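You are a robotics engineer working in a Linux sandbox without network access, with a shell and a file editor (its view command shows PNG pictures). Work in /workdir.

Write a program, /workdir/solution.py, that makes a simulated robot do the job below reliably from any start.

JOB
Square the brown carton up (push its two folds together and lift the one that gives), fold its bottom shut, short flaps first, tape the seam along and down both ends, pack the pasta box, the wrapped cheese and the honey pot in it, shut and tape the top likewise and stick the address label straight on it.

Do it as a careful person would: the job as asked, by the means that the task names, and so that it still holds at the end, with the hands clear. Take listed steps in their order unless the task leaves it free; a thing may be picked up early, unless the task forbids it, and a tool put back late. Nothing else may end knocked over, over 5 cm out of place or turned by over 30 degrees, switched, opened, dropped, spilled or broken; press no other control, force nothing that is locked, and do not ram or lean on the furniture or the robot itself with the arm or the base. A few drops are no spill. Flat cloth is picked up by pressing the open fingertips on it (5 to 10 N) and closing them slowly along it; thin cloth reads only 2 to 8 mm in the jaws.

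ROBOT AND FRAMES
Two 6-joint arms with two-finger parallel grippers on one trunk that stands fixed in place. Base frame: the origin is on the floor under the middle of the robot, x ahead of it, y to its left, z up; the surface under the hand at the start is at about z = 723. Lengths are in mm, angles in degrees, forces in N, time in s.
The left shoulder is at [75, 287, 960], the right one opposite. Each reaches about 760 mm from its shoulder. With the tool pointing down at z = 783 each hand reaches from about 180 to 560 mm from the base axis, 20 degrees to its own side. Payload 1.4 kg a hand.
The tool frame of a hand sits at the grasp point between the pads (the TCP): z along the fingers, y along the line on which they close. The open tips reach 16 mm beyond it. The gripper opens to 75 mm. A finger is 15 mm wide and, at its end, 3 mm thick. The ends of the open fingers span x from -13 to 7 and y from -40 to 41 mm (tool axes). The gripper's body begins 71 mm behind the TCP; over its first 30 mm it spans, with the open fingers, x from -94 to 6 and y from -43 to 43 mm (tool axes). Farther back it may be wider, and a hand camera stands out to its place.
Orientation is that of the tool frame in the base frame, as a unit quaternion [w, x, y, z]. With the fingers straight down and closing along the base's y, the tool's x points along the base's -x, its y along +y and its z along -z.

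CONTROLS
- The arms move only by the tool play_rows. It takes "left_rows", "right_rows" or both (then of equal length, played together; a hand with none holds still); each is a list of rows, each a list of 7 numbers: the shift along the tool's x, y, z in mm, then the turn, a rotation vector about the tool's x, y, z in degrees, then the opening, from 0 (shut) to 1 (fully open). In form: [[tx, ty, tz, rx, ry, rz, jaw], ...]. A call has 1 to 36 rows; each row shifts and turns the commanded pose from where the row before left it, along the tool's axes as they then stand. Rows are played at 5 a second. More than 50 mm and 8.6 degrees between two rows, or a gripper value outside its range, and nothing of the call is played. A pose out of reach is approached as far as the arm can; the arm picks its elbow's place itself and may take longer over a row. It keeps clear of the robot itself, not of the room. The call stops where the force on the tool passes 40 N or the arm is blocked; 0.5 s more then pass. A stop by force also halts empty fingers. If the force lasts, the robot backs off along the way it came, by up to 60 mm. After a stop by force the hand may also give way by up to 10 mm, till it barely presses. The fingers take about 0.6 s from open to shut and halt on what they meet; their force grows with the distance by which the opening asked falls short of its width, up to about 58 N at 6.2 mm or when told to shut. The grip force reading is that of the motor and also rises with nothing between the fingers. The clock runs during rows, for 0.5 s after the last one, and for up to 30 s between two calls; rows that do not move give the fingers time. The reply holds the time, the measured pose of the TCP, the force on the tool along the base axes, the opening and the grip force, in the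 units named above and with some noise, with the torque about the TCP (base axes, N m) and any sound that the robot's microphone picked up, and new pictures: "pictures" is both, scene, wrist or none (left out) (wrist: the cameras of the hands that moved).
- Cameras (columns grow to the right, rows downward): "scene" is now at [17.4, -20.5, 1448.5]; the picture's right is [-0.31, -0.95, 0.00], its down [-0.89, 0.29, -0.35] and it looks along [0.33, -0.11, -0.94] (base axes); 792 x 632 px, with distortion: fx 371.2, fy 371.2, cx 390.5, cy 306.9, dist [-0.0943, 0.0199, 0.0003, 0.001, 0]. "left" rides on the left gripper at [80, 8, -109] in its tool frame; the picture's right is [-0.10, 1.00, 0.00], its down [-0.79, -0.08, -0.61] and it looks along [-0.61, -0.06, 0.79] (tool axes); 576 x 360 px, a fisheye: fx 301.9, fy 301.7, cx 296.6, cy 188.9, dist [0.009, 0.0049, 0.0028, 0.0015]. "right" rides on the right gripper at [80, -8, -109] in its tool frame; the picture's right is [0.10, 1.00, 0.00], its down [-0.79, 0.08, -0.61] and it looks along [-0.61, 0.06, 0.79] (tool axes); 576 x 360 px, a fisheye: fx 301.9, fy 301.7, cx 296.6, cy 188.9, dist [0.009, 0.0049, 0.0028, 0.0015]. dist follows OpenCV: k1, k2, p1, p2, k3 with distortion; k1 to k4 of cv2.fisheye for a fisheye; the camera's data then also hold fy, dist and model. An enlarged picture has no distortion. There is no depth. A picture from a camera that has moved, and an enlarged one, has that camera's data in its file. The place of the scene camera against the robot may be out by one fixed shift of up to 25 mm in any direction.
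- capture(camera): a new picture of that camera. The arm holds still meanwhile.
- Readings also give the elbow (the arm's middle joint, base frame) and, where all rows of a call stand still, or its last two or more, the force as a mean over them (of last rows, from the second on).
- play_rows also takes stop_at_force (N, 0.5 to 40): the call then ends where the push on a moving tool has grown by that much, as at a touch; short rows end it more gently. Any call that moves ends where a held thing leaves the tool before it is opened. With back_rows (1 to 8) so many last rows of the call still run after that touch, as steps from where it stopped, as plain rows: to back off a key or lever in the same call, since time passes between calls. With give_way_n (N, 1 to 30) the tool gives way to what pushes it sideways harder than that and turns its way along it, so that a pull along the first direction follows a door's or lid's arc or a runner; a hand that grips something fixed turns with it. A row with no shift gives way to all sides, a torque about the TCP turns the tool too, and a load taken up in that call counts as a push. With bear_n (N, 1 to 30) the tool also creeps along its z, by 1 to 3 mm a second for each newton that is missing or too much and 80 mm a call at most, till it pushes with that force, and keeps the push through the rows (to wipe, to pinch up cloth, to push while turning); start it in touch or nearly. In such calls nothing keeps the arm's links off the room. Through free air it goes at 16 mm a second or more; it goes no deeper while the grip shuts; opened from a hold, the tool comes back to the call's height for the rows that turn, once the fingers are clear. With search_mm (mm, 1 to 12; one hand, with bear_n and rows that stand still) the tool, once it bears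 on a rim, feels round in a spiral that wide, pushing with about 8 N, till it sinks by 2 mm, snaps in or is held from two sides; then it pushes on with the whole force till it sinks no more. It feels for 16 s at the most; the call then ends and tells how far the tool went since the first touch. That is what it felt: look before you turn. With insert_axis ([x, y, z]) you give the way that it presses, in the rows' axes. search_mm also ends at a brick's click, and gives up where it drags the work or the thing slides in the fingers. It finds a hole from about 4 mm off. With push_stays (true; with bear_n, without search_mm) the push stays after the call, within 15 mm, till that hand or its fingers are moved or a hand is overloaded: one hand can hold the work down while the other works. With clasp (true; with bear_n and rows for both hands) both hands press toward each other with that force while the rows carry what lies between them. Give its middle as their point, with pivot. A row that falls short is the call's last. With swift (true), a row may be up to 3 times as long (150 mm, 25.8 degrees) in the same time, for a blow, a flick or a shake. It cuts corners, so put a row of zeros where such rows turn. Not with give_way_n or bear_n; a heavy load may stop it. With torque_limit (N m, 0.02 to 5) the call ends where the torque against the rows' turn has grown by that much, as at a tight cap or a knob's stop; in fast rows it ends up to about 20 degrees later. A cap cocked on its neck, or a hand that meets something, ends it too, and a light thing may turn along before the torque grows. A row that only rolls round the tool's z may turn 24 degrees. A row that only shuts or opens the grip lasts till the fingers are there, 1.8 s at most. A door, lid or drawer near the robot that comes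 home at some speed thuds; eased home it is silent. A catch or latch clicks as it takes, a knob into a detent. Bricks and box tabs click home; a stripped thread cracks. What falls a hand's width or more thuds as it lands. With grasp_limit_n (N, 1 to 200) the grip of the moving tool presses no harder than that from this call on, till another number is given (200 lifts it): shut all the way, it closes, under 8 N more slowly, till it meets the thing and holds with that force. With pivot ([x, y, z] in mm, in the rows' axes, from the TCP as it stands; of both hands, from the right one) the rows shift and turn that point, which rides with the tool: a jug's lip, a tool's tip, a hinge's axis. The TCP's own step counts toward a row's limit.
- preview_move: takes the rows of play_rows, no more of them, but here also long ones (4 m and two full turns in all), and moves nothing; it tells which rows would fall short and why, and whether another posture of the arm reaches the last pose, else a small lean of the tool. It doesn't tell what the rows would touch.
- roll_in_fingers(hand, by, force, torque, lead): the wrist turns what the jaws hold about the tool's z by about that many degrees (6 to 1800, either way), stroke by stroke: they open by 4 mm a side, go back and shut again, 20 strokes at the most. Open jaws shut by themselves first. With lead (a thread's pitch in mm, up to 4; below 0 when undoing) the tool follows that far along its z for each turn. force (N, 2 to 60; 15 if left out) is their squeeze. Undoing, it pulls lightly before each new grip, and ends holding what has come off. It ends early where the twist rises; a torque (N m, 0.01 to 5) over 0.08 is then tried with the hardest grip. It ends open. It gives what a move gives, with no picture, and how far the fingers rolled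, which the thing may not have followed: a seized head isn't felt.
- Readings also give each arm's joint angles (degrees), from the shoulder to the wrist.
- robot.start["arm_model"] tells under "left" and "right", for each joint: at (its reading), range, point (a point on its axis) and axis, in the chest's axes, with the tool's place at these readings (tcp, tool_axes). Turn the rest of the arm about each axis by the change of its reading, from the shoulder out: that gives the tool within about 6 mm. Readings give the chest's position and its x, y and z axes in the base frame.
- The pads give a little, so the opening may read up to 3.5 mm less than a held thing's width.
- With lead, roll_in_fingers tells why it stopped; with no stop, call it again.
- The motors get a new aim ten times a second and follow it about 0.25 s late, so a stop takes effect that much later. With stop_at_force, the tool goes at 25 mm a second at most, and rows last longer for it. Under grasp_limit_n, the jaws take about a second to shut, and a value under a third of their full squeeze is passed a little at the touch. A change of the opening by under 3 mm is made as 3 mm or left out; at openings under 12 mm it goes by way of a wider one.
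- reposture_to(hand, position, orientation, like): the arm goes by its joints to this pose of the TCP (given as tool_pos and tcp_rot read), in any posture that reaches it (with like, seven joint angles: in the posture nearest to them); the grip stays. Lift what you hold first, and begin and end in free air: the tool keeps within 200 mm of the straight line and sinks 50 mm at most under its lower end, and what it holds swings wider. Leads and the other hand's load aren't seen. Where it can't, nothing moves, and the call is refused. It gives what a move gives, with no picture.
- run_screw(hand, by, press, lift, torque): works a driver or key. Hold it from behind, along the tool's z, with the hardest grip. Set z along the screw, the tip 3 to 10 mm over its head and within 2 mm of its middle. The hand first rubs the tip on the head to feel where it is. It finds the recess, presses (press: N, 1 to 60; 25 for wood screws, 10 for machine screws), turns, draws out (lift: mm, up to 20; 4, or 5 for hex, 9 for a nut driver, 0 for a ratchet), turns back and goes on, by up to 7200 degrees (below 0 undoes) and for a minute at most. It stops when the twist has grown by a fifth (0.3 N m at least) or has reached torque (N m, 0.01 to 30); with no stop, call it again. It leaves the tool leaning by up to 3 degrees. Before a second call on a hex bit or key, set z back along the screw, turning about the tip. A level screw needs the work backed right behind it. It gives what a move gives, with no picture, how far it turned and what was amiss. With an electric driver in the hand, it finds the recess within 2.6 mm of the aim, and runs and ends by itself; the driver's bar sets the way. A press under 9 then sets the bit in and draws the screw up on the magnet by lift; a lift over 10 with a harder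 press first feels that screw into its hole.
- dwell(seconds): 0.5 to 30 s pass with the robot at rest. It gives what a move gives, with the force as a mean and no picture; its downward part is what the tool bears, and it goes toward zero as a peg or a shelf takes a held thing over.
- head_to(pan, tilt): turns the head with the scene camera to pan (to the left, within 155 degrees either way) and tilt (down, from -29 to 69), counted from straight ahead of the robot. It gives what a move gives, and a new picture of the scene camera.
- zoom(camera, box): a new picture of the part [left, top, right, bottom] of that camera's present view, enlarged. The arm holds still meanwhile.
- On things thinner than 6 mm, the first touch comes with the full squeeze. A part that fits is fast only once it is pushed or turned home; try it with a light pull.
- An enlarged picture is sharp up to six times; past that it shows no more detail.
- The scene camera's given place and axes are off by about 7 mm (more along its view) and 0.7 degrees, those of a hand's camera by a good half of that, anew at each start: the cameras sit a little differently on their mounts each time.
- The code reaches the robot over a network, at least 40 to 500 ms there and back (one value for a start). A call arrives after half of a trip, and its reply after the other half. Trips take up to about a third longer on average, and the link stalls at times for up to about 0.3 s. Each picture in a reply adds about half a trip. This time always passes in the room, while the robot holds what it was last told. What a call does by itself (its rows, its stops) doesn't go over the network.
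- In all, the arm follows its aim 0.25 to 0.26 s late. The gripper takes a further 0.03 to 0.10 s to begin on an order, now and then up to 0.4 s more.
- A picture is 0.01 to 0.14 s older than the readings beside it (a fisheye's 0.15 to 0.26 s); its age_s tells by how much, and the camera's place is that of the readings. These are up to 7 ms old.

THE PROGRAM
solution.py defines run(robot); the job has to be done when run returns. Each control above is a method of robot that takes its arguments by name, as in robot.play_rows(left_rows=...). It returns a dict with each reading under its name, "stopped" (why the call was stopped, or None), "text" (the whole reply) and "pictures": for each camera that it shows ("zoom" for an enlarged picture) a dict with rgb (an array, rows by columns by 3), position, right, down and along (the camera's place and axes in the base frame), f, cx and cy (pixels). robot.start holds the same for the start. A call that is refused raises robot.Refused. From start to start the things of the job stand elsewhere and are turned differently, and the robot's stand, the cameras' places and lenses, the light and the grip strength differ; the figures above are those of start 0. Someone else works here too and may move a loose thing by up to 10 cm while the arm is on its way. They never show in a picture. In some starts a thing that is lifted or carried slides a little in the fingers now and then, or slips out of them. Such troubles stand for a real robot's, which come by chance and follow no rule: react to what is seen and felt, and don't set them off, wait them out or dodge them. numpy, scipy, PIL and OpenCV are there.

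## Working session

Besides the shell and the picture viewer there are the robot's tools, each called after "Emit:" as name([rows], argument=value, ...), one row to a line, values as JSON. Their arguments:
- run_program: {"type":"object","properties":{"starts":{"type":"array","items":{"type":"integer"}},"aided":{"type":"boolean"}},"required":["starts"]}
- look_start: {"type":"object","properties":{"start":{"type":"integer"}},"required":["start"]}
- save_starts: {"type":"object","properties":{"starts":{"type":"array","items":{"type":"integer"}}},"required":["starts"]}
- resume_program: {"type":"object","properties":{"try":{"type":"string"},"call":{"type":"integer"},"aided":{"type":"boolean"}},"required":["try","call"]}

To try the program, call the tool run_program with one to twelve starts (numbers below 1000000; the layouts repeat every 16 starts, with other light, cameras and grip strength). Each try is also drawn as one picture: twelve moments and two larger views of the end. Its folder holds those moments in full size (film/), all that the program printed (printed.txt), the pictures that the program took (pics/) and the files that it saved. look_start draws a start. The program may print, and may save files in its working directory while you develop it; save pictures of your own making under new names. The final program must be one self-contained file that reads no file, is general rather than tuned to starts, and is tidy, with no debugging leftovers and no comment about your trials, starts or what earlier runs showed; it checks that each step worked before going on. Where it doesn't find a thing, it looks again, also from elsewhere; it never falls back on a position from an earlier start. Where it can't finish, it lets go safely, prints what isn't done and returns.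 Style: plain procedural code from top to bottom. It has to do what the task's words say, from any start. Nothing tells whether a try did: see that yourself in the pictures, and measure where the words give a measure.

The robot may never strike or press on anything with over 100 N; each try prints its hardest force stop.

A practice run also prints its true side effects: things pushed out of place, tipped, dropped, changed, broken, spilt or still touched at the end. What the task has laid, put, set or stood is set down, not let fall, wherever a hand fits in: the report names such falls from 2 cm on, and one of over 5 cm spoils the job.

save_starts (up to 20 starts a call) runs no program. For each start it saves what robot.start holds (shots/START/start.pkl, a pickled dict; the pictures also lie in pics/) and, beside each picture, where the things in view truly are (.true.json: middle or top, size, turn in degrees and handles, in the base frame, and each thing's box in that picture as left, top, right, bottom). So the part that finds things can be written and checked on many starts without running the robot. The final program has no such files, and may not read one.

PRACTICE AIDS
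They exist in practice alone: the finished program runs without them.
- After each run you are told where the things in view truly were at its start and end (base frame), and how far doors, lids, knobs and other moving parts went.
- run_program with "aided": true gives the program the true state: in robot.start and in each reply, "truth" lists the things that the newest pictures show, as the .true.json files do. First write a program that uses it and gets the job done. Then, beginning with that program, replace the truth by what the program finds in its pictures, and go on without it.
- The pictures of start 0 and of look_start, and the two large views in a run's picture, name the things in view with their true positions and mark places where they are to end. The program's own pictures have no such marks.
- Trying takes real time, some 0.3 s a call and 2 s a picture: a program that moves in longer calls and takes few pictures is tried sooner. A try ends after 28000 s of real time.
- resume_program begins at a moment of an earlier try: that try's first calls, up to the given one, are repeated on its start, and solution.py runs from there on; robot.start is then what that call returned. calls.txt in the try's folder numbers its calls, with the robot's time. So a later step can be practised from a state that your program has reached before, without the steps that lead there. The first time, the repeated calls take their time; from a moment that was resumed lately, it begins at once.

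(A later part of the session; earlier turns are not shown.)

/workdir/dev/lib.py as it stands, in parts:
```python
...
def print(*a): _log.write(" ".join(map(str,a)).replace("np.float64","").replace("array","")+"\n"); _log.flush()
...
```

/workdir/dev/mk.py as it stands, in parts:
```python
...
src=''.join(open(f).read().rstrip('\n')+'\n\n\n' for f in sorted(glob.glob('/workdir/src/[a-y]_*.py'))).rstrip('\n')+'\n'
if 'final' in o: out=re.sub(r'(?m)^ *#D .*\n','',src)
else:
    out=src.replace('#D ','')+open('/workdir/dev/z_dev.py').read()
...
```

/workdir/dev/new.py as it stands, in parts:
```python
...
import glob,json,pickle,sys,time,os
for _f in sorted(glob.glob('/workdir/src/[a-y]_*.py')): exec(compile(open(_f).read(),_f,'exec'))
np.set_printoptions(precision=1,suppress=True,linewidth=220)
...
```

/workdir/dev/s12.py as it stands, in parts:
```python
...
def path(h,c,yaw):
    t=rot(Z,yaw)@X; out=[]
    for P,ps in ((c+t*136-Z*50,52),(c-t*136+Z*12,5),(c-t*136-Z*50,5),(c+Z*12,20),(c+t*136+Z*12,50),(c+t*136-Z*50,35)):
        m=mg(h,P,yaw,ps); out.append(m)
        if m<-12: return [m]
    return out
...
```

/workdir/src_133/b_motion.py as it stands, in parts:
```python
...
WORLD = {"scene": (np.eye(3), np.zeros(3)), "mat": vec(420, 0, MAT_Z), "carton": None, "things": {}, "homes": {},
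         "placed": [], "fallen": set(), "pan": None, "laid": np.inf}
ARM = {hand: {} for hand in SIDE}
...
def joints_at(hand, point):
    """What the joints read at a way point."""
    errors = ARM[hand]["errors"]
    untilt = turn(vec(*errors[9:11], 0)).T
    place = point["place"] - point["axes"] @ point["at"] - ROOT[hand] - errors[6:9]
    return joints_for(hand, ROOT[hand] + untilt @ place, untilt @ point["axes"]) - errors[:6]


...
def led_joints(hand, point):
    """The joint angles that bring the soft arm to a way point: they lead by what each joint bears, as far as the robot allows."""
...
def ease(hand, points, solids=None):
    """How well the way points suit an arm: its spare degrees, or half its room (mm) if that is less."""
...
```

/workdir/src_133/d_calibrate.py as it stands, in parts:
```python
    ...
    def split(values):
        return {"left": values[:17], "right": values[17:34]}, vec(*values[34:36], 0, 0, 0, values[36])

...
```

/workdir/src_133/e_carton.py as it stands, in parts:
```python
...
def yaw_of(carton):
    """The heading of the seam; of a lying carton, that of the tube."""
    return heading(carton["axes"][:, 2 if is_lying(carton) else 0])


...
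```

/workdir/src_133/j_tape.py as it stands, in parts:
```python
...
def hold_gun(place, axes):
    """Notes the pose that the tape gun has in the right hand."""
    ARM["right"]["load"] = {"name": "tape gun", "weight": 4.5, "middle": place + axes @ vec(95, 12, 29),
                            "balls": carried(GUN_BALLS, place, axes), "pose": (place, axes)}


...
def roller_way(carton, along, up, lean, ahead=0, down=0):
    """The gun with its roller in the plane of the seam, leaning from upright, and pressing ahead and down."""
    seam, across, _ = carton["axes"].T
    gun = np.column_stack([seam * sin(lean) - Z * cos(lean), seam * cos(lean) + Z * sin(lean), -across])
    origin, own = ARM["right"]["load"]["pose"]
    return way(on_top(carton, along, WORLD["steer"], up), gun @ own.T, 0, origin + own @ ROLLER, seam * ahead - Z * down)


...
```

```bash
cd /workdir; cut -c1-190 runs/136_start224/log.txt | grep -v '^  saw' | sed -n '1,400p' | grep -n -E 'MARK|corner|wall|cut|tape|inhand|hold top|TEXT|RETRY|roll' | cut -c1-170 | tail -150
```

```text
6:MARK calibrate 56 t 114 10:11
7:MARK survey 67 t 123 10:11
11:  sq #77 -1.0 2 7 [-0. -0. -2.] [-3.  9. -1.] 398.3 [-1. -7.  3.] | [ 356. -112.  730.] yaw 89 wall 2 B 0 -0 0 0 T 0 -0 0 0
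12:  sq #79 -1.0 2 29 [-0. -4. -2.] [-5. 15. -0.] 388.9 [  2. -22.   2.] | [ 356. -112.  730.] yaw 89 wall 2 B 0 -0 0 0 T 0 -0 0 0
13:  sq #81 -1.0 10 29 [-0. -4. -2.] [-6. 15. -3.] 388.0 [  0. -24.  -2.] | [ 355. -110.  739.] yaw 89 wall 9 B 0 -0 0 0 T 0 -0 -0 0
14:  sq #83 -1.0 27 12 [-1. -0. -3.] [-2.  9. -3.] 388.1 [ -0. -10.  -3.] | [ 356. -104.  762.] yaw 89 wall 26 B 0 -0 -0 0 T 0 -0 -0 0
15:  open #85 [-1.  1. -3.] [ 1. 11. -0.] [-4. -8.  1.] | [358. -48. 807.] yaw 89 wall 82 B 0 -0 -0 0 T 0 -0 -0 0
16:  carried #87 [450. -40. 723.] [ -3. -12.   6.] [12. 10.  2.] [-6. -6.  8.] -7.6 252.0 | [438. -54. 816.] yaw 68 wall 91 B 0 -0 -0 0 T 0 1 5 0
17:  alone #91 [ 7. 20. -2.] [-1. -0.  9.] | [434. -46. 806.] yaw 70 wall 88 B 0 -0 -0 0 T -0 1 1 0
18:  leant #94 132 [  3. -18. -10.] [-0. -1. 12.] | [433. -10. 783.] yaw 67 wall 135 B 0 -0 0 0 T -0 1 1 0
19:  carton #98 [421. -40. 807.] yaw -16 sh 3 [-1. -1. -2.  0.] 0.86 0.86 c1.00 | [420. -42. 806.] yaw 74 wall 93 B 0 0 0 0 T -0 0 1 0
20:MARK square_up 99 t 201 10:13
23:  pinch #107 3.0 [ 4. -1.  2.] | [451. -50. 838.] yaw 70 wall 86 B 1 0 0 -5 T -0 0 4 0
24:  carried #112 3.0 [ 1.  0. -1.] | [417. -34. 875.] yaw 89 wall 86 B 1 0 0 -2 T -0 0 1 0
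25:  carton #117 [410. -38. 855.] yaw 88 sh 3 [ 1. -1.  1. -3.] 0.77 0.77 c1.00 | [408. -39. 854.] yaw 88 wall 86 B 1 -0 0 -1 T -0 0 1 0
26:MARK stand_up 118 t 251 10:14
28:  twist #127 -1.7 2.7 3.0 [-2. -1. -0.] [ 2. -1. -3.] | [409. -41. 862.] yaw 89 wall 90 B -1 1 0 -1 T -0 0 1 0
29:  carton #133 [410. -40. 855.] yaw 89 sh 0 [ 1. -2.  1. -3.] 0.80 0.80 c1.00 | [408. -40. 854.] yaw 88 wall 90 B -0 -0 0 -1 T -0 0 1 0
37:  fold #145 {'left': 0, 'right': 1} 160 | [409. -40. 854.] yaw 88 wall 90 B 160 161 0 -1 T -0 0 0 1
38:  carton #150 [412. -40. 855.] yaw 88 sh 0 [93. 92. -1. -3.] 0.72 0.72 c1.00 | [409. -40. 854.] yaw 88 wall 90 B 100 100 0 -1 T -0 0 0 1
41:  pinch #157 3.0 [-0.  2.  4.] | [410. -40. 856.] yaw 89 wall 89 B 100 100 0 -3 T -0 0 0 1
42:  carton #165 [399. -30. 855.] yaw 8 sh -1 [98. 96. -1. -3.] 0.74 0.74 c1.00 | [397. -31. 854.] yaw 7 wall 92 B 100 100 0 -1 T -0 0 1 1
48:  fold #175 {'left': 2, 'right': 3} 90 | [398. -38. 854.] yaw 7 wall 91 B 100 100 91 90 T -0 0 -4 5
49:  carton #180 [402. -33. 855.] yaw 8 sh 0 [92. 97. 58. 52.] 0.75 0.75 c1.00 | [400. -35. 854.] yaw 7 wall 90 B 100 100 54 53 T -0 0 -0 2
50:MARK fold_bottom 181 t 437 10:18
52:  inhand 3.5 0.05 21.9 ('true', ([ 44.2,  -1.4, -21.9]), ([-86.4,  17.9,  34.9]))
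53:  inhand 4.5 0.07 21.9 ('true', ([ 44.6,  -1.7, -20.9]), ([-86.1,  17.3,  36. ]))
54:  carton #196 [402. -33. 855.] yaw 8 sh 0 [92. 97. 58. 52.] 0.77 0.77 c1.00 | [400. -35. 854.] yaw 7 wall 90 B 100 100 54 53 T -0 0 -0 2
55:  hold #203 [-6.  6. -8.] [-0.  0. 21.] 44.3 | [399. -32. 854.] yaw 7 wall 90 B 101 100 91 91 T -0 0 2 1
57:  inhand 3.8 0.11 21.9 ('true', ([ 36.5,  -1.9, -17.7]), ([-87.5,  16.2,  33.1]))
58:  wall #216 11 -42.0 18 read [122.  -2. -49.] true [134. -14. -51.] rip 1 0 | [399. -34. 854.] yaw 7 90 B 101 100 91 91 T -0 0 1 2
59:  wall #218 11 -32.5 18 read [121.  -1. -42.] true [137. -12. -45.] rip 1 0 | [399. -34. 854.] yaw 7 90 B 101 100 91 91 T -0 0 1 2
60:  wall #220 11 -23.0 18 read [121.  -1. -33.] true [135. -12. -36.] rip 2 0 | [399. -34. 854.] yaw 7 90 B 101 100 91 91 T -0 0 1 2
61:  wall #222 11 -13.5 18 read [121.  -1. -17.] true [135. -12. -19.] rip 3 0 | [399. -34. 854.] yaw 7 90 B 101 100 91 91 T -0 0 1 2
62:  wall #224 11 -4.0 18 read [122.  -1.  -9.] true [135.  -9. -12.] rip 3 0 | [399. -34. 854.] yaw 7 90 B 101 100 91 91 T -0 0 1 2
64:  roll #229 78 18 read [93. -3. 11.] true [96. -9.  9.] rip 5 0 | [400. -34. 854.] yaw 7 90 B 104 103 91 91 T -0 0 0 2
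65:  roll #231 55 18 read [73. -2. 10.] true [76. -8. 10.] rip 6 0 | [400. -34. 854.] yaw 7 90 B 104 103 91 91 T -0 0 0 2
66:  roll #235 30 18 read [45. -1. 10.] true [47. -8. 10.] rip 7 0 | [400. -34. 854.] yaw 7 90 B 104 103 91 91 T -0 0 0 2
68:  roll #240 0 18 read [131.  -0.  11.] true [ 9. -8. 10.] rip 9 0 | [520. -17. 855.] yaw 11 90 B 103 103 91 91 T -0 0 1 0
71:  roll #245 -25 44.0 read [-22.  -1.   8.] true [-17.  -8.   9.] rip 10 0 | [516. -17. 854.] yaw 11 90 B 103 103 91 91 T -0 0 1 0
72:  roll #247 -60 52.0 read [-56.  -2.   7.] true [-51.  -8.   8.] rip 11 0 | [516. -17. 854.] yaw 11 90 B 103 103 91 91 T -0 0 1 0
73:  roll #249 -74 55 read [-71.  -1.   6.] true [-66.  -7.   9.] rip 12 0 | [516. -17. 854.] yaw 11 90 B 103 103 91 91 T -0 0 1 0
74:  roll #251 -88 55 read [-84.  -2.   6.] true [-79.  -9.   9.] rip 12 0 | [516. -17. 854.] yaw 11 90 B 103 103 91 91 T -0 0 1 0
75:  roll #253 -102 55 read [-98.  -0.   6.] true [-91.  -6.  10.] rip 13 0 | [516. -17. 854.] yaw 11 90 B 103 103 91 91 T -0 0 1 0
76:  hold top (10, 15, -45) [-4. -3. -5.] [-2.  1. 21.]
77:  inhand 5.3 0.07 21.9 ('true', ([ 40.5,   0.4, -20.4]), ([-86.6,  18.6,  34.7]))
79:  roll #261 -108 55 read [-103.   -2.    5.] true [-92.  -1.   8.] rip 13 0 | [518. -24. 854.] yaw 11 90 B 102 103 91 91 T -0 0 -3 5
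80:  roll #263 -114 55 read [-109.   -0.    6.] true [-96.  -1.   9.] rip 13 0 | [518. -24. 854.] yaw 11 90 B 102 104 91 91 T -0 0 -3 5
81:  corner #265 -121 read [-115.    0.    8.] true [-103.    1.   10.] rip 14 0 | [518. -24. 854.] yaw 11 90 B 102 104 91 91 T -0 0 -4 5
82:  corner #267 -126 read [-122.    1.    8.] true [-110.    2.    9.] rip 14 0 | [518. -24. 854.] yaw 11 90 B 102 104 91 91 T -0 0 -4 5
83:  corner #269 -131 read [-126.    2.    8.] true [-114.    2.    9.] rip 14 0 | [518. -24. 854.] yaw 11 90 B 102 104 91 91 T -0 0 -4 5
84:  corner #271 -136 read [-131.    2.    8.] true [-119.    2.    9.] rip 14 0 | [518. -24. 854.] yaw 11 90 B 102 104 91 91 T -0 0 -4 5
85:  corner #273 -141 read [-152.    2.  -11.] true [-142.    3.  -13.] rip 14 0 | [518. -24. 854.] yaw 11 90 B 102 104 91 91 T -0 0 -4 5
86:  wall #276 -20 read [-130.    4.  -16.] true [-136.   12.  -28.] rip 15 0 | [521. -24. 855.] yaw 11 90 B 102 104 91 91 T -0 0 -4 5
87:  wall #278 -32 read [-126.    6.  -21.] true [-136.   13.  -37.] rip 15 0 | [521. -24. 855.] yaw 11 90 B 102 104 91 91 T -0 0 -4 5
88:  wall #280 -44 read [-127.    6.  -33.] true [-135.   12.  -47.] rip 16 0 | [521. -24. 855.] yaw 11 90 B 102 104 91 91 T -0 0 -4 5
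89:  wall #282 -56 read [-127.    6.  -48.] true [-136.   13.  -62.] rip 16 0 | [520. -24. 855.] yaw 11 90 B 102 104 91 91 T -0 0 -4 5
90:  TEXT 283 heard: snap
91:  cut #284 44 read [-122.    7.  -45.] true [-136.   14.  -60.] rip 16 1 | [519. -24. 854.] yaw 11 90 B 102 104 91 91 T -0 0 -4 5
93:  carton #298 [522. -16. 855.] yaw 11 sh 1 [92. 92. 90. 90.] 0.72 0.72 c1.00 | [516. -18. 854.] yaw 11 wall 90 B 102 104 91 91 T -0 0 1 1
94:  tape 56 52 51 53 52 54 52 53 53 52 50 47 55 50 46 47 46 44 45 3 -1 -1 -2 -3
95:MARK tape_bottom 300 t 627 10:25
97:  fork #307 [ 2. -8.  9.] [-2.  6.  2.] | [520. -19. 855.] yaw 11 wall 90 B 102 104 91 91 T -0 0 1 0
98:  air #309 [ 6. -8.  7.] [2. 4. 2.] | [380. -22. 906.] yaw -8 wall 90 B 102 104 91 91 T -0 0 1 0
99:  down #311 [ 6. -8.  9.] [1. 5. 4.] | [501. -22. 851.] yaw -14 wall 90 B 102 103 91 91 T -0 0 1 0
100:  carton #316 [507. -24. 849.] yaw -0 sh -0 [92. 92. 90. 90.] 0.86 0.86 c1.00 | [508. -26. 847.] yaw 0 wall 90 B 102 103 91 91 T 1 0 1 0
103:  pinch #324 3.0 [1. 1. 5.] | [524. -28. 852.] yaw 0 wall 90 B 101 103 91 91 T 1 -2 1 0
104:  carried #328 3.0 [1. 1. 1.] | [409. -23. 788.] yaw 12 wall 90 B 101 102 91 91 T 1 -6 1 0
105:  carton #333 [404. -22. 776.] yaw 12 sh 0 [-2. -2. -2. -0.] 0.78 0.77 c1.00 | [400. -24. 776.] yaw 12 wall 90 B 101 102 91 91 T 1 -1 1 0
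106:MARK turn_over 334 t 716 10:27
108:  spread #340 [-2. -5. -2.] [-5.  4. -1.] | [402. -23. 776.] yaw 11 wall 90 B 100 102 91 91 T 1 -1 -52 -52
109:  carton #345 [406. -22. 776.] yaw 11 sh 0 [ -3.  -1. -28. -33.] 0.82 0.82 c1.00 | [402. -23. 776.] yaw 11 wall 90 B 100 101 91 91 T 1 -1 -29 -30
114:  grip #357 51.3 [ 0.  1. -2.] 13.4 | [402. -23. 776.] yaw 11 wall 90 B 100 101 91 91 T 1 -1 -29 -30
120:  low #375 [-2.  1.  0.] [-1.  0.  6.] 51.3 ('true', ([ 23., -26.,  -8.]), 0, 12) | [402. -23. 776.] yaw 11 wall 90 B 96 91 90 90 T 1 -1 -29 -30
121:  carton #379 [405. -22. 776.] yaw 11 sh 0 [ -3.  -1. -28. -33.] 0.80 0.80 c1.00 | [402. -23. 776.] yaw 11 wall 90 B 96 92 90 90 T 1 -1 -29 -30
123:  pushed #385 [ 4. -4. -0.] ('true', ([ 22., -54., -16.]), 0, 4) | [402. -24. 776.] yaw 11 wall 90 B 96 91 90 90 T 1 -1 -29 -29
128:  grip #401 50.0 [-0.  0.  1.] 6.2 | [402. -24. 776.] yaw 11 wall 90 B 96 91 90 90 T 1 -1 -29 -29
134:  low #418 [-1.  1. -2.] [-1.  0.  3.] 50.0 ('true', ([ -1.,  21., -14.]), 0, 12) | [402. -24. 776.] yaw 11 wall 90 B 90 90 90 90 T 1 -1 -29 -29
135:  carton #422 [406. -22. 776.] yaw 11 sh 0 [ -3.  -1. -28. -32.] 0.81 0.81 c1.00 | [402. -24. 776.] yaw 11 wall 90 B 90 90 90 90 T 1 -1 -29 -29
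141:  grip #437 51.3 [0. 0. 1.] 16.4 | [402. -24. 776.] yaw 11 wall 90 B 90 90 90 90 T 1 -1 -29 -29
147:  low #457 [-0. -1.  0.] [-1. -1.  4.] 51.3 ('true', ([ 91.,  21., -14.]), -85, 1) | [402. -24. 776.] yaw 11 wall 90 B 90 90 90 90 T 1 -1 -29 -29
148:  carton #461 [406. -22. 776.] yaw 11 sh 0 [ -3.  -1. -28. -32.] 0.80 0.80 c1.00 | [402. -24. 776.] yaw 11 wall 90 B 90 90 90 90 T 1 -1 -29 -29
150:MARK pack 464 t 939 10:33
158:  fold #475 {'right': 1} 158 | [402. -24. 776.] yaw 11 wall 90 B 90 90 90 90 T 161 -1 -29 -29
159:  carton #479 [405. -22. 776.] yaw 11 sh 0 [ -3.  97. -28. -32.] 0.82 0.82 c1.00 | [402. -24. 776.] yaw 11 wall 90 B 90 90 90 90 T 100 -1 -29 -29
165:  fold #489 {'right': 0} 96 | [402. -24. 776.] yaw 11 wall 90 B 90 90 90 90 T 100 95 -29 -29
171:  fold #496 {'left': 2} 90 | [402. -24. 776.] yaw 11 wall 90 B 90 90 90 90 T 100 96 91 -29
178:  fold #508 {'right': 3} 90 | [402. -24. 776.] yaw 11 wall 90 B 90 90 90 90 T 100 90 90 90
179:  carton #514 [406. -21. 776.] yaw 11 sh 1 [87. 98. 55. 52.] 0.69 0.69 c1.00 | [402. -24. 776.] yaw 11 wall 90 B 90 90 90 90 T 100 87 52 53
180:MARK fold_top 515 t 1078 10:37
182:  inhand 3.8 0.06 21.9 ('true', ([ 43.6,  -0.4, -21.8]), ([-86.2,  17.6,  35. ]))
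183:  inhand 4.0 0.09 21.9 ('true', ([ 45.1,  -2. , -21.1]), ([-86.7,  17. ,  34.7]))
184:  carton #532 [406. -21. 776.] yaw 11 sh 1 [87. 98. 56. 52.] 0.70 0.70 c1.00 | [402. -24. 776.] yaw 11 wall 90 B 90 90 90 90 T 100 87 52 53
185:  hold #537 [-3.  3. -9.] [-0. -0. 21.] 54.8 | [402. -24. 776.] yaw 11 wall 90 B 90 90 90 90 T 100 90 90 90
187:  inhand -1.0 0.08 21.9 ('true', ([ 37.3,  -2.6, -18. ]), ([-87.7,  15.5,  33.2]))
188:  wall #547 11 -42.0 18 read [119.   1. -52.] true [134.  -4. -53.] rip 17 1 | [402. -24. 776.] yaw 11 90 B 90 90 90 90 T 100 90 90 90
189:  wall #549 11 -32.5 18 read [118.   0. -47.] true [132.  -4. -48.] rip 17 1 | [402. -24. 776.] yaw 11 90 B 90 90 90 90 T 100 90 90 90
190:  wall #551 11 -23.0 18 read [118.  -0. -37.] true [135.  -5. -39.] rip 18 1 | [402. -24. 776.] yaw 11 90 B 90 90 90 90 T 100 90 90 90
191:  wall #553 11 -13.5 18 read [118.  -1. -24.] true [135.  -5. -26.] rip 18 1 | [402. -24. 776.] yaw 11 90 B 90 90 90 90 T 100 90 90 90
192:  wall #555 11 -4.0 18 read [120.  -1. -17.] true [135.  -5. -20.] rip 19 1 | [402. -24. 776.] yaw 11 90 B 90 90 90 90 T 100 90 90 90
194:  roll #560 78 18 read [90.  1. 11.] true [91. -2. 11.] rip 21 1 | [402. -24. 776.] yaw 11 90 B 90 90 90 90 T 100 90 90 90
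195:  roll #562 55 18 read [66.  2. 11.] true [68. -2. 11.] rip 22 1 | [402. -24. 776.] yaw 11 90 B 90 90 90 90 T 100 90 90 90
196:  roll #566 30 18 read [41. -0. 10.] true [44. -3. 11.] rip 23 1 | [402. -24. 776.] yaw 11 90 B 90 90 90 90 T 100 90 90 90
198:  roll #573 0 18 read [118.  -0.  11.] true [13. -2. 10.] rip 25 1 | [506.  -4. 776.] yaw 13 90 B 90 90 90 90 T 100 90 90 90
201:  roll #578 -25 44.0 read [-23.  -1.   8.] true [-21.  -3.  10.] rip 26 1 | [505.  -4. 776.] yaw 13 90 B 90 90 90 90 T 100 90 90 90
202:  roll #580 -60 52.0 read [-57.  -1.   7.] true [-53.  -6.  10.] rip 27 1 | [505.  -4. 776.] yaw 13 90 B 90 90 90 90 T 100 90 90 90
203:  roll #582 -74 55 read [-71.  -1.   6.] true [-67.  -6.  10.] rip 28 1 | [505.  -4. 776.] yaw 13 90 B 90 90 90 90 T 100 90 90 90
204:  roll #584 -88 55 read [-84.  -1.   7.] true [-79.  -5.  10.] rip 28 1 | [505.  -4. 776.] yaw 13 90 B 90 90 90 90 T 100 90 90 90
205:  roll #586 -102 55 read [-98.  -1.   7.] true [-95.  -5.  10.] rip 29 1 | [505.  -4. 776.] yaw 13 90 B 90 90 90 90 T 100 90 90 90
206:  hold top (10, 15, -45) [-5.  1. -5.] [-4.  6. 24.]
207:  inhand 3.8 0.12 21.9 ('true', ([ 42.1,   0.6, -19.8]), ([-86.7,  17.6,  33.3]))
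209:  roll #594 -108 55 read [-106.    1.    6.] true [-103.   -9.   10.] rip 30 1 | [505.  -4. 776.] yaw 13 90 B 90 90 90 90 T 100 90 90 90
210:  corner #596 -115 read [-113.    0.    8.] true [-111.   -9.   10.] rip 30 1 | [505.  -4. 776.] yaw 13 90 B 90 90 90 90 T 100 90 90 90
211:  corner #598 -120 read [-118.    1.    8.] true [-116.   -9.   10.] rip 30 1 | [505.  -4. 776.] yaw 13 90 B 90 90 90 90 T 100 90 90 90
212:  corner #600 -125 read [-123.    1.    8.] true [-120.   -9.   10.] rip 30 1 | [505.  -4. 776.] yaw 13 90 B 90 90 90 90 T 100 90 90 90
213:  corner #602 -130 read [-144.   -3.  -13.] true [-143.  -13.  -13.] rip 30 1 | [505.  -4. 776.] yaw 13 90 B 90 90 90 90 T 100 90 90 90
214:  wall #605 -20 read [-124.   -1.  -14.] true [-136.   -5.  -25.] rip 31 1 | [505.  -4. 776.] yaw 13 90 B 90 90 90 90 T 100 90 90 90
215:  wall #607 -32 read [-123.    1.  -24.] true [-137.   -2.  -37.] rip 31 1 | [505.  -4. 776.] yaw 13 90 B 90 90 90 90 T 100 90 90 90
216:  wall #609 -44 read [-122.    1.  -36.] true [-136.   -2.  -47.] rip 32 1 | [505.  -4. 776.] yaw 13 90 B 90 90 90 90 T 100 90 90 90
217:  TEXT 610 heard: snap, rip
218:  wall #611 -56 read [-122.    3.  -47.] true [-137.    0.  -61.] rip 33 2 | [505.  -4. 776.] yaw 13 90 B 90 90 90 90 T 100 90 90 90
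219:  TEXT 612 heard: snap
220:  cut #613 44 read [-115.    4.  -42.] true [-138.   -1.  -56.] rip 33 3 | [505.  -4. 776.] yaw 13 90 B 90 90 90 90 T 100 90 90 90
222:  carton #627 [513.  -1. 776.] yaw 14 sh 1 [92. 92. 90. 90.] 0.66 0.66 c1.00 | [506.  -4. 776.] yaw 13 wall 90 B 90 90 90 90 T 99 90 90 90
223:  tape 57 54 51 50 47 47 48 51 50 51 52 52 36 34 30 29 31 31 32 31 27 23 22 23
224:MARK tape_top 629 t 1260 10:44
```

```bash
cd /workdir; grep -E 'MARK|held|grasp|grip|inside|TEXT|RETRY' runs/136_start205/log.txt | cut -c1-200; cat runs/134_start224/printed.txt
```

```text
MARK calibrate 56 t 138 10:11
MARK survey 67 t 152 10:12
MARK square_up 119 t 306 10:15
MARK stand_up 136 t 356 10:16
MARK fold_bottom 188 t 527 10:20
  TEXT 283 heard: snap
MARK tape_bottom 300 t 739 10:27
MARK turn_over 334 t 835 10:30
  grasp pasta box -92.9 0 -16 1.3
  grip #357 56.9 [-1. -1.  0.] 11.2 | [400.  31. 776.] yaw 14 wall 90 B 98 97 91 91 T 0 -1 -27 -28
  held lifted #360 in hand [-0. -9. 25.] model [ 1.  0. 22.] tilt 6 [ 1. -0. -3.] 54.5 ('true', ([138., 228.,  48.]), 74, 6)
  held aloft #365 in hand [ 4.  0. 26.] model [ 1.  0. 22.] tilt 35 [-3.  1.  4.] 53.0 ('true', ([ 18., -22., 192.]), 6, 35)
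  held over #370 in hand [ 3.  1. 28.] model [ 1.  0. 22.] tilt 19 [-0. -0.  0.] 53.0 ('true', ([ 24., -29.,  64.]), 2, 19)
  held near #373 in hand [ 3.  1. 27.] model [ 1.  0. 22.] tilt 19 [-3.  1. -0.] 53.0 ('true', ([ 21., -27.,   6.]), 2, 19)
  inside pasta box [ 17. -39. -43.] 0.4 0.68 0.77 112 ('true', ([ 22., -39., -12.]), 2, 7)
  grasp wrapped cheese 22.9 10 0 30.6
  grip #401 50.1 [1. 0. 0.] 6.0 | [400.  30. 776.] yaw 14 wall 90 B 96 94 91 90 T 0 -1 -27 -28
  held lifted #404 in hand [10.  2. 13.] model [ 3.  0. 13.] tilt 0 [ 2. -0. -2.] 50.1 ('true', ([  8., 265.,  42.]), 9, 0)
  held aloft #408 in hand [ 8.  1. 12.] model [ 3.  0. 13.] tilt 16 [1. 1. 2.] 50.1 ('true', ([ -5.,  26., 174.]), 1, 16)
  held over #412 in hand [ 7.  3. 13.] model [ 3.  0. 13.] tilt 0 [-0.  1.  1.] 50.1 ('true', ([-2., 23., 48.]), 0, 0)
  held near #415 in hand [ 8.  2. 12.] model [ 3.  0. 13.] tilt 0 [ 1. -1.  2.] 50.1 ('true', ([-2., 21., -8.]), 0, 0)
  inside wrapped cheese [ -2.6  20.5 -43. ] -0.1 0.63 0.83 82 ('true', ([ -2.,  21., -24.]), 0, 0)
  grasp honey pot 0 46 0 31.5
  grip #439 51.6 [ 2. -0.  1.] 14.8 | [400.  30. 776.] yaw 14 wall 90 B 91 90 90 90 T -2 -1 -27 -28
  held lifted #442 in hand [14.  2. 10.] model [13.  0. 10.] tilt 0 [ 2. -2.  0.] 51.6 ('true', ([-121., -506.,   54.]), 21, 0)
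  held aloft #447 in hand [16.  1.  5.] model [13.  0. 10.] tilt 15 [-3.  3.  2.] 51.6 ('true', ([ 52.,  17., 186.]), 34, 15)
  held over #453 in hand [18.  4.  5.] model [13.  0. 10.] tilt 1 [ 0. -0. -1.] 51.6 ('true', ([89., 24., 58.]), 36, 1)
  held near #456 in hand [17.  4.  5.] model [13.  0. 10.] tilt 1 [-0. -1.  1.] 51.6 ('true', ([89., 24.,  4.]), 35, 1)
  inside honey pot [ 86.4  23.4 -43. ] -13.9 0.61 0.82 67 ('true', ([ 88.,  23., -14.]), 35, 0)
MARK pack 466 t 1101 10:36
MARK fold_top 516 t 1254 10:40
  TEXT 612 heard: snap, rip
MARK tape_top 631 t 1469 10:48
The tape was laid down the near end twice, but cannot be seen there.
The carton is packed, taped and labelled.
```

```bash
cd /workdir; ls runs/134_start224 runs/134_start224/pics | head -30; grep -n -i -E 'snap' runs/134_start224/calls.txt | head; sed -n '270,290p' runs/134_start224/calls.txt | cut -c1-220
```

```text
runs/134_start224:
calls.txt
film
film.png
pics
printed.txt
solution.py

runs/134_start224/pics:
000_left.json
000_left.png
000_right.json
000_right.png
000_scene.json
000_scene.png
008_scene.json
008_scene.png
009_zoom.json
009_zoom.png
010_zoom.json
010_zoom.png
011_left.json
011_left.png
014_left.json
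014_left.png
016_left.json
016_left.png
019_left.json
019_left.png
021_left.json
270 663.7 s play_rows
271 665.1 s play_rows
272 667.5 s play_rows
273 669.9 s play_rows
274 671.2 s play_rows
275 673.2 s play_rows
276 678.4 s play_rows
277 686.4 s play_rows
278 688.8 s play_rows
279 691.8 s play_rows
280 693.1 s play_rows
281 694.5 s play_rows
282 695.9 s play_rows
283 697.0 s play_rows
284 698.6 s play_rows
285 701.1 s play_rows
286 703.2 s play_rows
287 703.3 s zoom
288 706.0 s zoom
289 706.2 s zoom
290 707.4 s zoom
```

```bash
cd /workdir; grep -n -E 'ROLLER|ROLL\b' src/a_geometry.py src/c_seeing.py src/f_look.py | cut -c1-220; grep -B12 -A3 'TEXT 612' runs/136_start205/log.txt | cut -c1-140
```

```text
src/c_seeing.py:255:ROLL, ROLLER, ROLLER_RADIUS = vec(129, 27, 29), vec(235, -34, 29), 12.0
src/c_seeing.py:266:    "tape gun": shape(circle(*ROLL[:2], 56, 37.5) + circle(*ROLL[:2], 56, 54) + circle(*ROLL[:2], 59, 14.5, 10)
src/c_seeing.py:267:                      + circle(*ROLLER[:2], 56, ROLLER_RADIUS, 10)
src/c_seeing.py:269:                      [block((-61, -9, 16), (65, 9, 42)), block((200, -44, 3), (246, -5, 54))] + post(*ROLL[:2], 0, 55, 54),
src/c_seeing.py:270:                      (2.5, -2.5, 0), ring(19, 19, 55, *ROLL[:2])[::2] + ring(50, 4, 44)[::2],
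src/c_seeing.py:271:                      ring(50, 50, 55, *ROLL[:2])[::2] + ring(70, 45, 29)[::2]),
  inhand 1.5 0.32 21.8 ('true', ([ 36.7,   0.1, -25. ]), ([-81.1,  19.8,  45.8]))
  track 0.69 131 [-0.7 -0.1  0. ] -0.0 | [512.  57. 776.] 15 [507.  58. 776.] yaw 16
  roll #592 -94 55 read [-93.  -2.   3.] true [-88.  -7.  10.] rip 29 1 | [507.  58. 776.] yaw 16 90 B 90 90 90 90 T 99 90 90 90
  roll #594 -100 55 read [-100.   -0.    3.] true [-95.  -6.  10.] rip 29 1 | [507.  58. 776.] yaw 16 90 B 90 90 90 90 T 99 90 90 90
  roll #596 -106 55 read [-106.   -0.    3.] true [-101.   -5.   10.] rip 29 1 | [507.  58. 776.] yaw 16 90 B 90 90 90 90 T 99 90 90 90
  corner #598 -113 read [-113.    1.    7.] true [-112.   -4.    8.] rip 30 1 | [507.  57. 776.] yaw 16 90 B 90 90 90 90 T 99 90 90 90
  corner #600 -118 read [-118.    1.    6.] true [-114.   -3.   10.] rip 30 1 | [507.  57. 776.] yaw 16 90 B 90 90 90 90 T 99 90 90 90
  corner #602 -123 read [-124.    2.    6.] true [-120.   -2.    9.] rip 30 1 | [507.  57. 776.] yaw 16 90 B 90 90 90 90 T 99 90 90 90
  corner #604 -128 read [-152.   -8.  -26.] true [-154.   -8.  -27.] rip 30 1 | [507.  57. 776.] yaw 16 90 B 90 90 90 90 T 99 90 90 90
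  wall #607 -20 read [-125.   -6.  -20.] true [-138.   -1.  -29.] rip 31 1 | [508.  57. 776.] yaw 16 90 B 90 90 90 90 T 99 90 90 90
  wall #609 -32 read [-124.   -7.  -32.] true [-136.   -1.  -39.] rip 31 1 | [508.  57. 776.] yaw 16 90 B 90 90 90 90 T 99 90 90 90
  wall #611 -44 read [-124.   -6.  -45.] true [-137.   -2.  -55.] rip 32 1 | [508.  57. 776.] yaw 16 90 B 90 90 90 90 T 99 90 90 90
  TEXT 612 heard: snap, rip
  wall #613 -56 read [-124.   -5.  -58.] true [-136.   -0.  -67.] rip 33 2 | [508.  57. 776.] yaw 16 90 B 90 90 90 90 T 99 90 90 90
  cut #615 44 read [-116.   -4.  -49.] true [-137.    1.  -62.] rip 34 3 | [508.  57. 776.] yaw 16 90 B 90 90 90 90 T 99 90 90 90
  down [ 0.  0. -1.] [-1. -1. 10.]
```

```bash
cd /workdir; cat src/a_geometry.py; cat > dev/off.py <<'E'
"offline helper: load(run, mark) gives the module with that state"
import re,glob,pickle,types,numpy as np
np.set_printoptions(precision=1,suppress=True,linewidth=200)
def load(run,mark):
    src=''.join(open(f).read().rstrip('\n')+'\n\n\n' for f in sorted(glob.glob('/workdir/src/[a-y]_*.py')))
    S=types.ModuleType('S'); exec(re.sub(r'(?m)^ *#D .*\n','',src),S.__dict__)
    st=pickle.load(open(f'/workdir/runs/{run}/mark_{mark}.pkl','rb'))
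    for h in S.SIDE: S.ARM[h].update(st['ARM'][h])
    S.WORLD.update(st['WORLD']); return S
E
cat > /tmp/t1.py <<'E'
import sys; sys.path.insert(0,'/workdir/dev')
from off import *
for run in ('136_start224','136_start205'):
  for mark in ('tape_bottom','tape_top'):
    S=load(run,mark); S.hold_gun(*S.WORLD['grasp']['pose']); c=S.WORLD['carton']; S.WORLD['steer']=0
    print(run,mark,c['middle'],S.yaw_of(c))
    for up in (-20,-32,-44,-56):
        print('  ',up,[round(float(S.ease('right',[S.roller_way(c,-S.WALL_REACH,up,l,12)])),1) for l in (50,54,57,60,64,68,72)], S.led_joints('right',S.roller_way(c,-S.WALL_REACH,up,57,12)), S.joints_at('right',S.roller_way(c,-S.WALL_REACH,up,57,12)))
print(S.LOWEST,S.HIGHEST)
E
python3 /tmp/t1.py
```

```text
"""Squares up, shuts, tapes, packs and labels a carton with two arms.

Lengths are in mm, angles in degrees and forces in N. All places are in the frame in which the
scene camera and both arms are brought to agree at the start; it lies close to the base frame.
"""
import contextlib
import itertools
import re

import cv2
import numpy as np
from scipy.optimize import least_squares
from scipy.spatial.transform import Rotation

X, Y, Z = np.eye(3)
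SIDE = {"left": 1, "right": -1}
OTHER = {"left": "right", "right": "left"}
TABLE_Z, MAT_Z = 720.0, 723.0


class Trouble(Exception):
    """A step did not go as it should."""


class Slip(Trouble):
    """A held thing has left the fingers."""


# ---------------------------------------------------------------- geometry

def vec(*values):
    return np.array(values, float)


def norm(v):
    return np.linalg.norm(v, axis=-1)


def unit(v):
    return v / norm(v)


def sin(angle):
    return np.sin(np.radians(angle))


def cos(angle):
    return np.cos(np.radians(angle))


def heading(v):
    return np.degrees(np.arctan2(v[1], v[0]))


def wrapped(angle, period=360):
    return (angle + period / 2) % period - period / 2


def turn(vector):
    """The rotation matrix of a rotation vector."""
    return cv2.Rodrigues(np.radians(vector))[0]


def turn_of(matrix):
    """The rotation vector of a rotation matrix."""
    return np.degrees(Rotation.from_matrix(matrix).as_rotvec())


def frame(z, y):
    """Axes with the given z, and with y as near as it can be to the given one."""
    z = unit(z)
    y = unit(y - z * (z @ y))
    return np.column_stack([np.cross(y, z), y, z])


def pointing(hand, pitch=0, roll=0, spin=0, yaw=0):
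    """Tool axes: from straight down, pitched ahead, rolled to the middle and spun about the fingers."""
    s = SIDE[hand]
    return turn(Z * yaw) @ turn(-X * s * roll) @ turn(-Y * pitch) @ frame(-Z, Y) @ turn(-Z * s * spin)


def block(low, high):
    """An upright solid between two corners. A solid is its middle, its axes and its half sizes."""
    low, high = vec(*low), vec(*high)
    return (low + high) / 2, np.eye(3), (high - low) / 2


def gap_to_solids(balls, solids):
    middle, axes, half = (np.array(part) for part in zip(*solids))
    beyond = np.abs((balls[None, :, :3] - middle[:, None]) @ axes) - half[:, None]
    return (norm(np.maximum(beyond, 0)) + np.minimum(beyond.max(2), 0) - balls[:, 3]).min()


def gap_to_balls(a, b):
    return (norm(a[:, None, :3] - b[None, :, :3]) - a[:, None, 3] - b[None, :, 3]).min()


def carried(balls, place, axes):
    """Balls (x, y, z, radius) that are given in a frame of their own, set at its place."""
    return np.column_stack([place + balls[:, :3] @ axes.T, balls[:, 3]])


# ---------------------------------------------------------------- the arms

LOWEST = vec(-148, -88, 2, -88, 2, -118)
HIGHEST = vec(173, 118, 175, 88, 178, 118)
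STIFFNESS = vec(300, 200, 210, 12.5, 12.9, 9.7)  # N m per radian
ROOT = {hand: vec(60, 300 * s, 960) for hand, s in SIDE.items()}
SHOULDER, UPPER_ARM, FOREARM, WRIST, BEND = 20.0, 264.0, 252.2, 74.0, 13.76
WRIST_TO_TCP = vec(44, 0, 166.6)
TCP, TIP = vec(0, 0, 0), vec(-1, 0, 16)
JAW_SPAN = 75.0
HEAD = block((-120, -110, 0), (110, 110, 1550))
OWN_BODY = [block((-200, -445, 0), (160, 445, 862))] + [block((0, y - 62, 0), (122, y + 62, 1010)) for y in (-300, 300)]


def chain(hand, q):
    """For joint angles q: the TCP, the tool's axes, a point on each joint's axis, and these axes."""
    s = SIDE[hand]
    out = vec(cos(q[0]), -s * sin(q[0]), 0)
    across = vec(-out[1], out[0], 0)
    pitch = q[1] + q[2] + q[3]
    upper, fore, last, fifth = (sin(a) * out + cos(a) * Z for a in (q[1], q[1] + q[2] - BEND, pitch, pitch - 90))
    shoulder = ROOT[hand] + SHOULDER * out
    elbow = shoulder + UPPER_ARM * upper
    knuckle = elbow + FOREARM * fore
    wrist = knuckle + WRIST * last
    z = sin(q[4]) * last - s * cos(q[4]) * across
    side = sin(q[4]) * across + s * cos(q[4]) * last
    axes = np.column_stack([-fifth * cos(q[5]) - s * side * sin(q[5]), side * cos(q[5]) - s * fifth * sin(q[5]), z])
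    points = np.array([ROOT[hand], shoulder, elbow, knuckle, wrist, wrist])
    return wrist + axes @ WRIST_TO_TCP, axes, points, np.array([-s * Z, across, across, across, s * fifth, -s * z])


def joints_for(hand, place, axes):
    """The joint angles, elbow up, for a pose of the TCP."""
    s = SIDE[hand]
    wrist = place - axes @ WRIST_TO_TCP - ROOT[hand]
    bearing = heading(wrist)
    out = vec(cos(bearing), sin(bearing), 0)
    z = axes[:, 2]
    pitch = wrapped(heading((z[2], z @ out)) - 135) + 135
    fifth = sin(pitch) * Z - cos(pitch) * out
    ahead, up = norm(wrist[:2]) - SHOULDER - WRIST * sin(pitch), wrist[2] - WRIST * cos(pitch)
    stretch = (ahead ** 2 + up ** 2 - UPPER_ARM ** 2 - FOREARM ** 2) / (2 * UPPER_ARM * FOREARM)
    elbow = np.degrees(np.arccos(np.clip(stretch, -1, 1)))
    shoulder = heading((up, ahead)) - heading((UPPER_ARM + FOREARM * cos(elbow), FOREARM * sin(elbow)))
    swing = np.degrees(np.arcsin(np.clip(z[1] * out[0] - z[0] * out[1], -1, 1)))
    spin = heading((-fifth @ axes[:, 0], fifth @ axes[:, 1]))
    return vec(-s * bearing, shoulder, elbow + BEND, pitch - shoulder - elbow - BEND, 90 + s * swing, -s * spin)


def levers(hand, q, at):
    """How far the tool's point `at` goes for a radian of each joint."""
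    place, axes, points, joint_axes = chain(hand, q)
    return np.cross(joint_axes, place + axes @ at - points)


def spare(hand, q):
    """About how many degrees are left to the joints' limits, to full stretch and to the robot's own body."""
    place, axes, points, _ = chain(hand, q)
    balls = np.vstack([carried(hand_balls(hand, 40), place, axes), np.column_stack([points[3:5], (45, 36)])])
    ahead = (points[4] - points[0]) @ unit(points[1] - points[0])
    return min((q - LOWEST).min(), (HIGHEST - q).min(), q[2] - BEND - 12, q[1] + 45, ahead / 4 - 10, gap_to_solids(balls, OWN_BODY) / 2 - 2)


def hand_balls(hand, jaw):
    """Balls that fill the hand, in its own frame; the first three are its camera."""
    s = SIDE[hand]
    balls = [(85, 8 * s, -122, 22), (45, 4 * s, -128, 8), (10, 2 * s, -130, 8), (-44, 0, -135, 31), (-78, 0, -110, 18)]
    balls += [(x, y, -86, 20) for x in (-76, -44, -12) for y in (-25, 25)]
    balls += [(x, y, -77, 8) for x in (-88, -58, -28, 0) for y in (-37, 37)]
    finger = ((-1, 1, 10, 6), (-4, 3, -4, 8), (-4, 6, -22, 10), (-22, 6, -28, 10), (-6, 10, -44, 13),
              (-36, 10, -46, 13), (-6, 13, -62, 14), (-42, 13, -64, 14), (-80, 13, -66, 14))
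    return np.array(balls + [(x, k * (jaw / 2 + y), z, r) for x, y, z, r in finger for k in (-1, 1)], float)


def arm_balls(hand, q):
    """Balls that fill the arm's links."""
    _, _, points, axes = chain(hand, q)
    _, shoulder, elbow, knuckle, wrist, _ = points
    fifth = SIDE[hand] * axes[4]
    bulge = elbow + 60 * turn(axes[1] * (q[1] + q[2] - 90)) @ Z
    balls = [(*p, 42) for p in np.linspace(shoulder, elbow, 6)[1:]] + [(*p, 36) for p in np.linspace(bulge, knuckle, 7)]
    return np.array(balls + [(*knuckle, 45), (*(knuckle + wrist) / 2 + 35 * fifth, 38), (*wrist + 50 * fifth, 38), (*wrist, 36)])


136_start224 tape_bottom [521.8 -16.4 854.5] 11.130933886624293
   -20 [27.6, 24.2, 20.8, 17.5, 13.2, 6.3, 1.2] [ 15.1 -16.8 154.2 -33.5  31.9  90.5] [ 15.6 -16.2 155.7 -20.2  25.3  98.3]
   -32 [27.1, 22.5, 19.1, 15.9, 11.5, 5.4, 1.4] [ 15.1 -14.3 155.9 -37.8  31.9  90.5] [ 15.6 -13.6 157.5 -24.5  25.3  98.3]
   -44 [25.4, 20.8, 17.5, 14.4, 10.3, 5.5, 1.5] [ 15.1 -11.3 157.5 -42.4  31.9  90.5] [ 15.6 -10.6 159.  -29.1  25.3  98.3]
   -56 [23.8, 19.4, 16.1, 13.1, 9.3, 5.6, -1.2] [ 15.1  -8.  158.9 -47.2  31.9  90.5] [ 15.6  -7.3 160.5 -33.9  25.3  98.3]
136_start224 tape_top [512.9  -1.5 776. ] 14.099669122619218
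   -20 [21.2, 17.0, 14.1, 11.4, 7.8, -5.8, -20.2] [ 15.5   5.8 160.9 -59.8  29.   86.9] [ 15.9   6.7 162.6 -46.4  23.1  94.7]
   -32 [20.3, 16.3, 13.5, 11.1, 1.8, -11.8, -25.7] [ 15.5  10.4 161.5 -65.   29.   86.9] [ 15.9  11.3 163.1 -51.7  23.1  94.8]
   -44 [19.6, 15.8, 13.2, 8.9, -3.9, -17.3, -30.6] [ 15.5  15.2 161.8 -70.3  29.   86.9] [ 15.9  16.2 163.5 -56.9  23.1  94.8]
   -56 [19.1, 15.5, 12.6, 3.6, -9.2, -22.3, -34.7] [ 15.5  20.2 161.9 -75.4  29.   86.9] [ 15.9  21.3 163.6 -62.   23.1  94.8]
136_start205 tape_bottom [523.1  53.4 854.5] 16.34749055836109
   -20 [28.2, 27.3, 23.6, 20.0, 12.6, 3.7, -2.9] [ 28.5 -18.  151.4 -36.3  47.8  89.5] [ 29.  -17.4 152.9 -23.3  40.   95.6]
   -32 [28.2, 25.5, 21.8, 18.3, 9.5, 1.7, -2.9] [ 28.5 -15.7 153.2 -40.5  47.9  89.5] [ 29.  -15.1 154.7 -27.4  40.   95.6]
   -44 [28.2, 23.7, 20.2, 15.6, 7.2, 1.2, -2.6] [ 28.6 -13.1 154.8 -44.8  47.9  89.5] [ 29.1 -12.5 156.4 -31.8  40.   95.7]
   -56 [27.0, 22.1, 18.6, 13.3, 6.1, 1.4, -2.5] [ 28.6 -10.2 156.4 -49.4  47.9  89.5] [ 29.1  -9.5 157.9 -36.4  40.1  95.7]
136_start205 tape_top [512.7  57.3 776. ] 14.999865713031385
   -20 [19.8, 15.0, 10.4, 6.2, -2.6, -16.3, -30.8] [ 33.    2.5 162.4 -70.4  53.7  92.5] [ 33.5   3.3 164.  -57.5  45.3  98.7]
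   -32 [18.8, 14.7, 10.6, 3.5, -9.2, -22.9, -36.7] [ 33.    7.4 163.1 -76.1  53.7  92.6] [ 33.6   8.3 164.7 -63.2  45.3  98.7]
   -44 [17.9, 14.1, 6.3, -2.5, -15.4, -28.8, -41.7] [ 33.1  12.6 163.5 -81.7  53.7  92.6] [ 33.6  13.6 165.1 -68.8  45.3  98.7]
   -56 [17.3, 9.0, 0.7, -8.4, -21.1, -34.0, -45.9] [ 33.1  18.  163.7 -87.3  53.8  92.6] [ 33.7  19.  165.3 -74.4  45.4  98.8]
[-148.  -88.    2.  -88.    2. -118.] [173. 118. 175.  88. 178. 118.]
```

```bash
cd /workdir; cat dev/probe.py; python3 - <<'E'
L=[l.split() for l in open('runs/134_start224/calls.txt') if l[0].isdigit()]
t=0;out=[]
for l in L:
    n,c=int(l[0]),float(l[1]); k={'play_rows':'','zoom':'Z','capture':'C','dwell':'D','head_to':'H'}.get(l[3],l[3][:3])
    out.append(f"{n}:{k}{c-t:.1f}" if n%5==0 or k else f"{c-t:.1f}"); t=c
print(len(L)); print(' '.join(out[185:290])); print(); print(' '.join(out[440:620]))
E
```

```text
import numpy as np, cv2
def run(robot):
    s=robot.start
    f=open('log.txt','w')
    f.write('\n'.join(l for l in s['text'].split('\n') if not l.startswith(('chest','head','truth','right joints','left joints')) and 'elbow' not in l and 'torque' not in l and 'finger' not in l)[:900]+'\n')
    r=robot.capture(camera='scene')
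    r=robot.zoom(camera='scene',box=[150,50,600,410])
    cv2.imwrite('probe_scene.jpg',r['pictures']['zoom']['rgb'][:,:,::-1])
    T={e['name']:e for e in r.get('truth') or []}
    for n in T:
        if n in('red tape gun','brown carton inside'): f.write(n+str({k:v for k,v in T[n].items() if k in('centre','top','handles','yaw','tilt')})+'\n')
    r=robot.capture(camera='left')
    cv2.imwrite('probe_left.jpg',r['pictures']['left']['rgb'][:,:,::-1])
    r=robot.capture(camera='right')
    cv2.imwrite('probe_right.jpg',r['pictures']['right']['rgb'][:,:,::-1])
    robot.head_to(pan=150,tilt=0)
693
1.6 1.4 188:D18.5 2.8 190:4.4 4.0 192:Z0.0 193:Z2.0 194:Z1.4 195:3.8 196:C0.1 2.6 1.4 2.0 200:C0.1 4.6 202:C0.1 2.8 204:Z0.1 205:7.6 1.3 4.4 208:Z0.1 8.4 210:3.0 2.6 212:C0.0 3.4 1.4 215:1.4 1.3 1.4 2.6 1.3 220:1.4 1.6 1.5 2.8 224:C0.1 225:3.4 1.3 2.8 1.4 1.4 230:1.5 1.7 4.2 2.0 1.5 235:1.6 2.3 5.0 1.8 3.2 240:4.6 3.1 5.4 243:Z0.1 2.8 245:2.2 1.2 1.1 5.8 1.4 250:3.0 251:C0.0 252:Z0.1 4.1 1.1 255:1.2 1.2 1.3 1.3 1.2 260:1.2 1.1 1.2 1.1 1.2 265:1.2 1.1 3.1 2.4 1.4 270:1.3 1.4 2.4 2.4 1.3 275:2.0 5.2 8.0 2.4 3.0 280:1.3 1.4 1.4 1.1 1.6 285:2.5 2.1 287:Z0.1 288:Z2.7 289:Z0.2 290:Z1.2

3.7 4.8 443:Z0.1 444:Z1.9 445:Z0.4 446:Z0.3 4.4 448:C0.3 1.9 450:1.4 1.3 452:C0.1 2.1 3.6 455:3.0 7.9 1.7 458:Z0.1 3.7 460:1.4 1.3 1.4 2.4 1.3 465:1.4 1.8 1.0 1.7 4.0 470:5.0 471:Z0.1 472:Z1.8 4.6 474:Z0.0 475:2.3 1.4 1.3 1.6 1.6 480:1.5 1.6 1.6 1.4 484:D22.6 485:4.1 4.4 487:Z0.1 7.2 3.8 490:Z0.0 2.3 1.3 1.6 1.6 495:1.5 1.4 497:D8.5 1.6 1.6 500:1.5 1.4 1.4 2.6 2.8 505:Z0.0 2.3 1.4 1.3 1.6 510:1.6 1.5 1.4 1.3 514:D18.6 515:2.7 2.8 4.6 4.1 519:Z0.0 520:Z2.1 521:Z1.2 3.9 523:C0.0 2.7 525:1.4 1.3 2.0 528:C0.0 4.6 530:C0.1 2.8 532:Z0.1 7.6 1.4 535:4.3 536:Z0.1 7.9 2.6 539:C0.1 540:3.2 1.6 1.3 2.6 1.4 545:1.3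 1.6 1.6 3.8 2.0 550:1.6 1.6 2.3 5.0 1.8 555:1.3 3.2 5.0 3.2 5.4 560:Z0.0 2.9 2.1 1.2 1.1 565:5.9 1.3 3.0 568:C0.0 569:Z0.2 570:2.1 0.9 1.0 2.0 1.2 575:1.2 2.8 2.3 1.4 1.4 580:1.3 2.4 1.6 2.4 1.3 585:1.8 5.2 8.0 2.2 3.0 590:1.3 1.4 1.2 2.4 2.3 595:2.2 596:Z0.1 597:Z3.1 598:Z0.2 599:Z1.3 600:3.9 601:C0.0 2.7 1.4 1.3 605:2.0 606:C0.1 4.6 608:C0.0 2.8 610:Z0.1 9.9 2.6 613:C0.1 1.8 615:1.3 1.4 3.0 1.7 1.2 620:1.3
```

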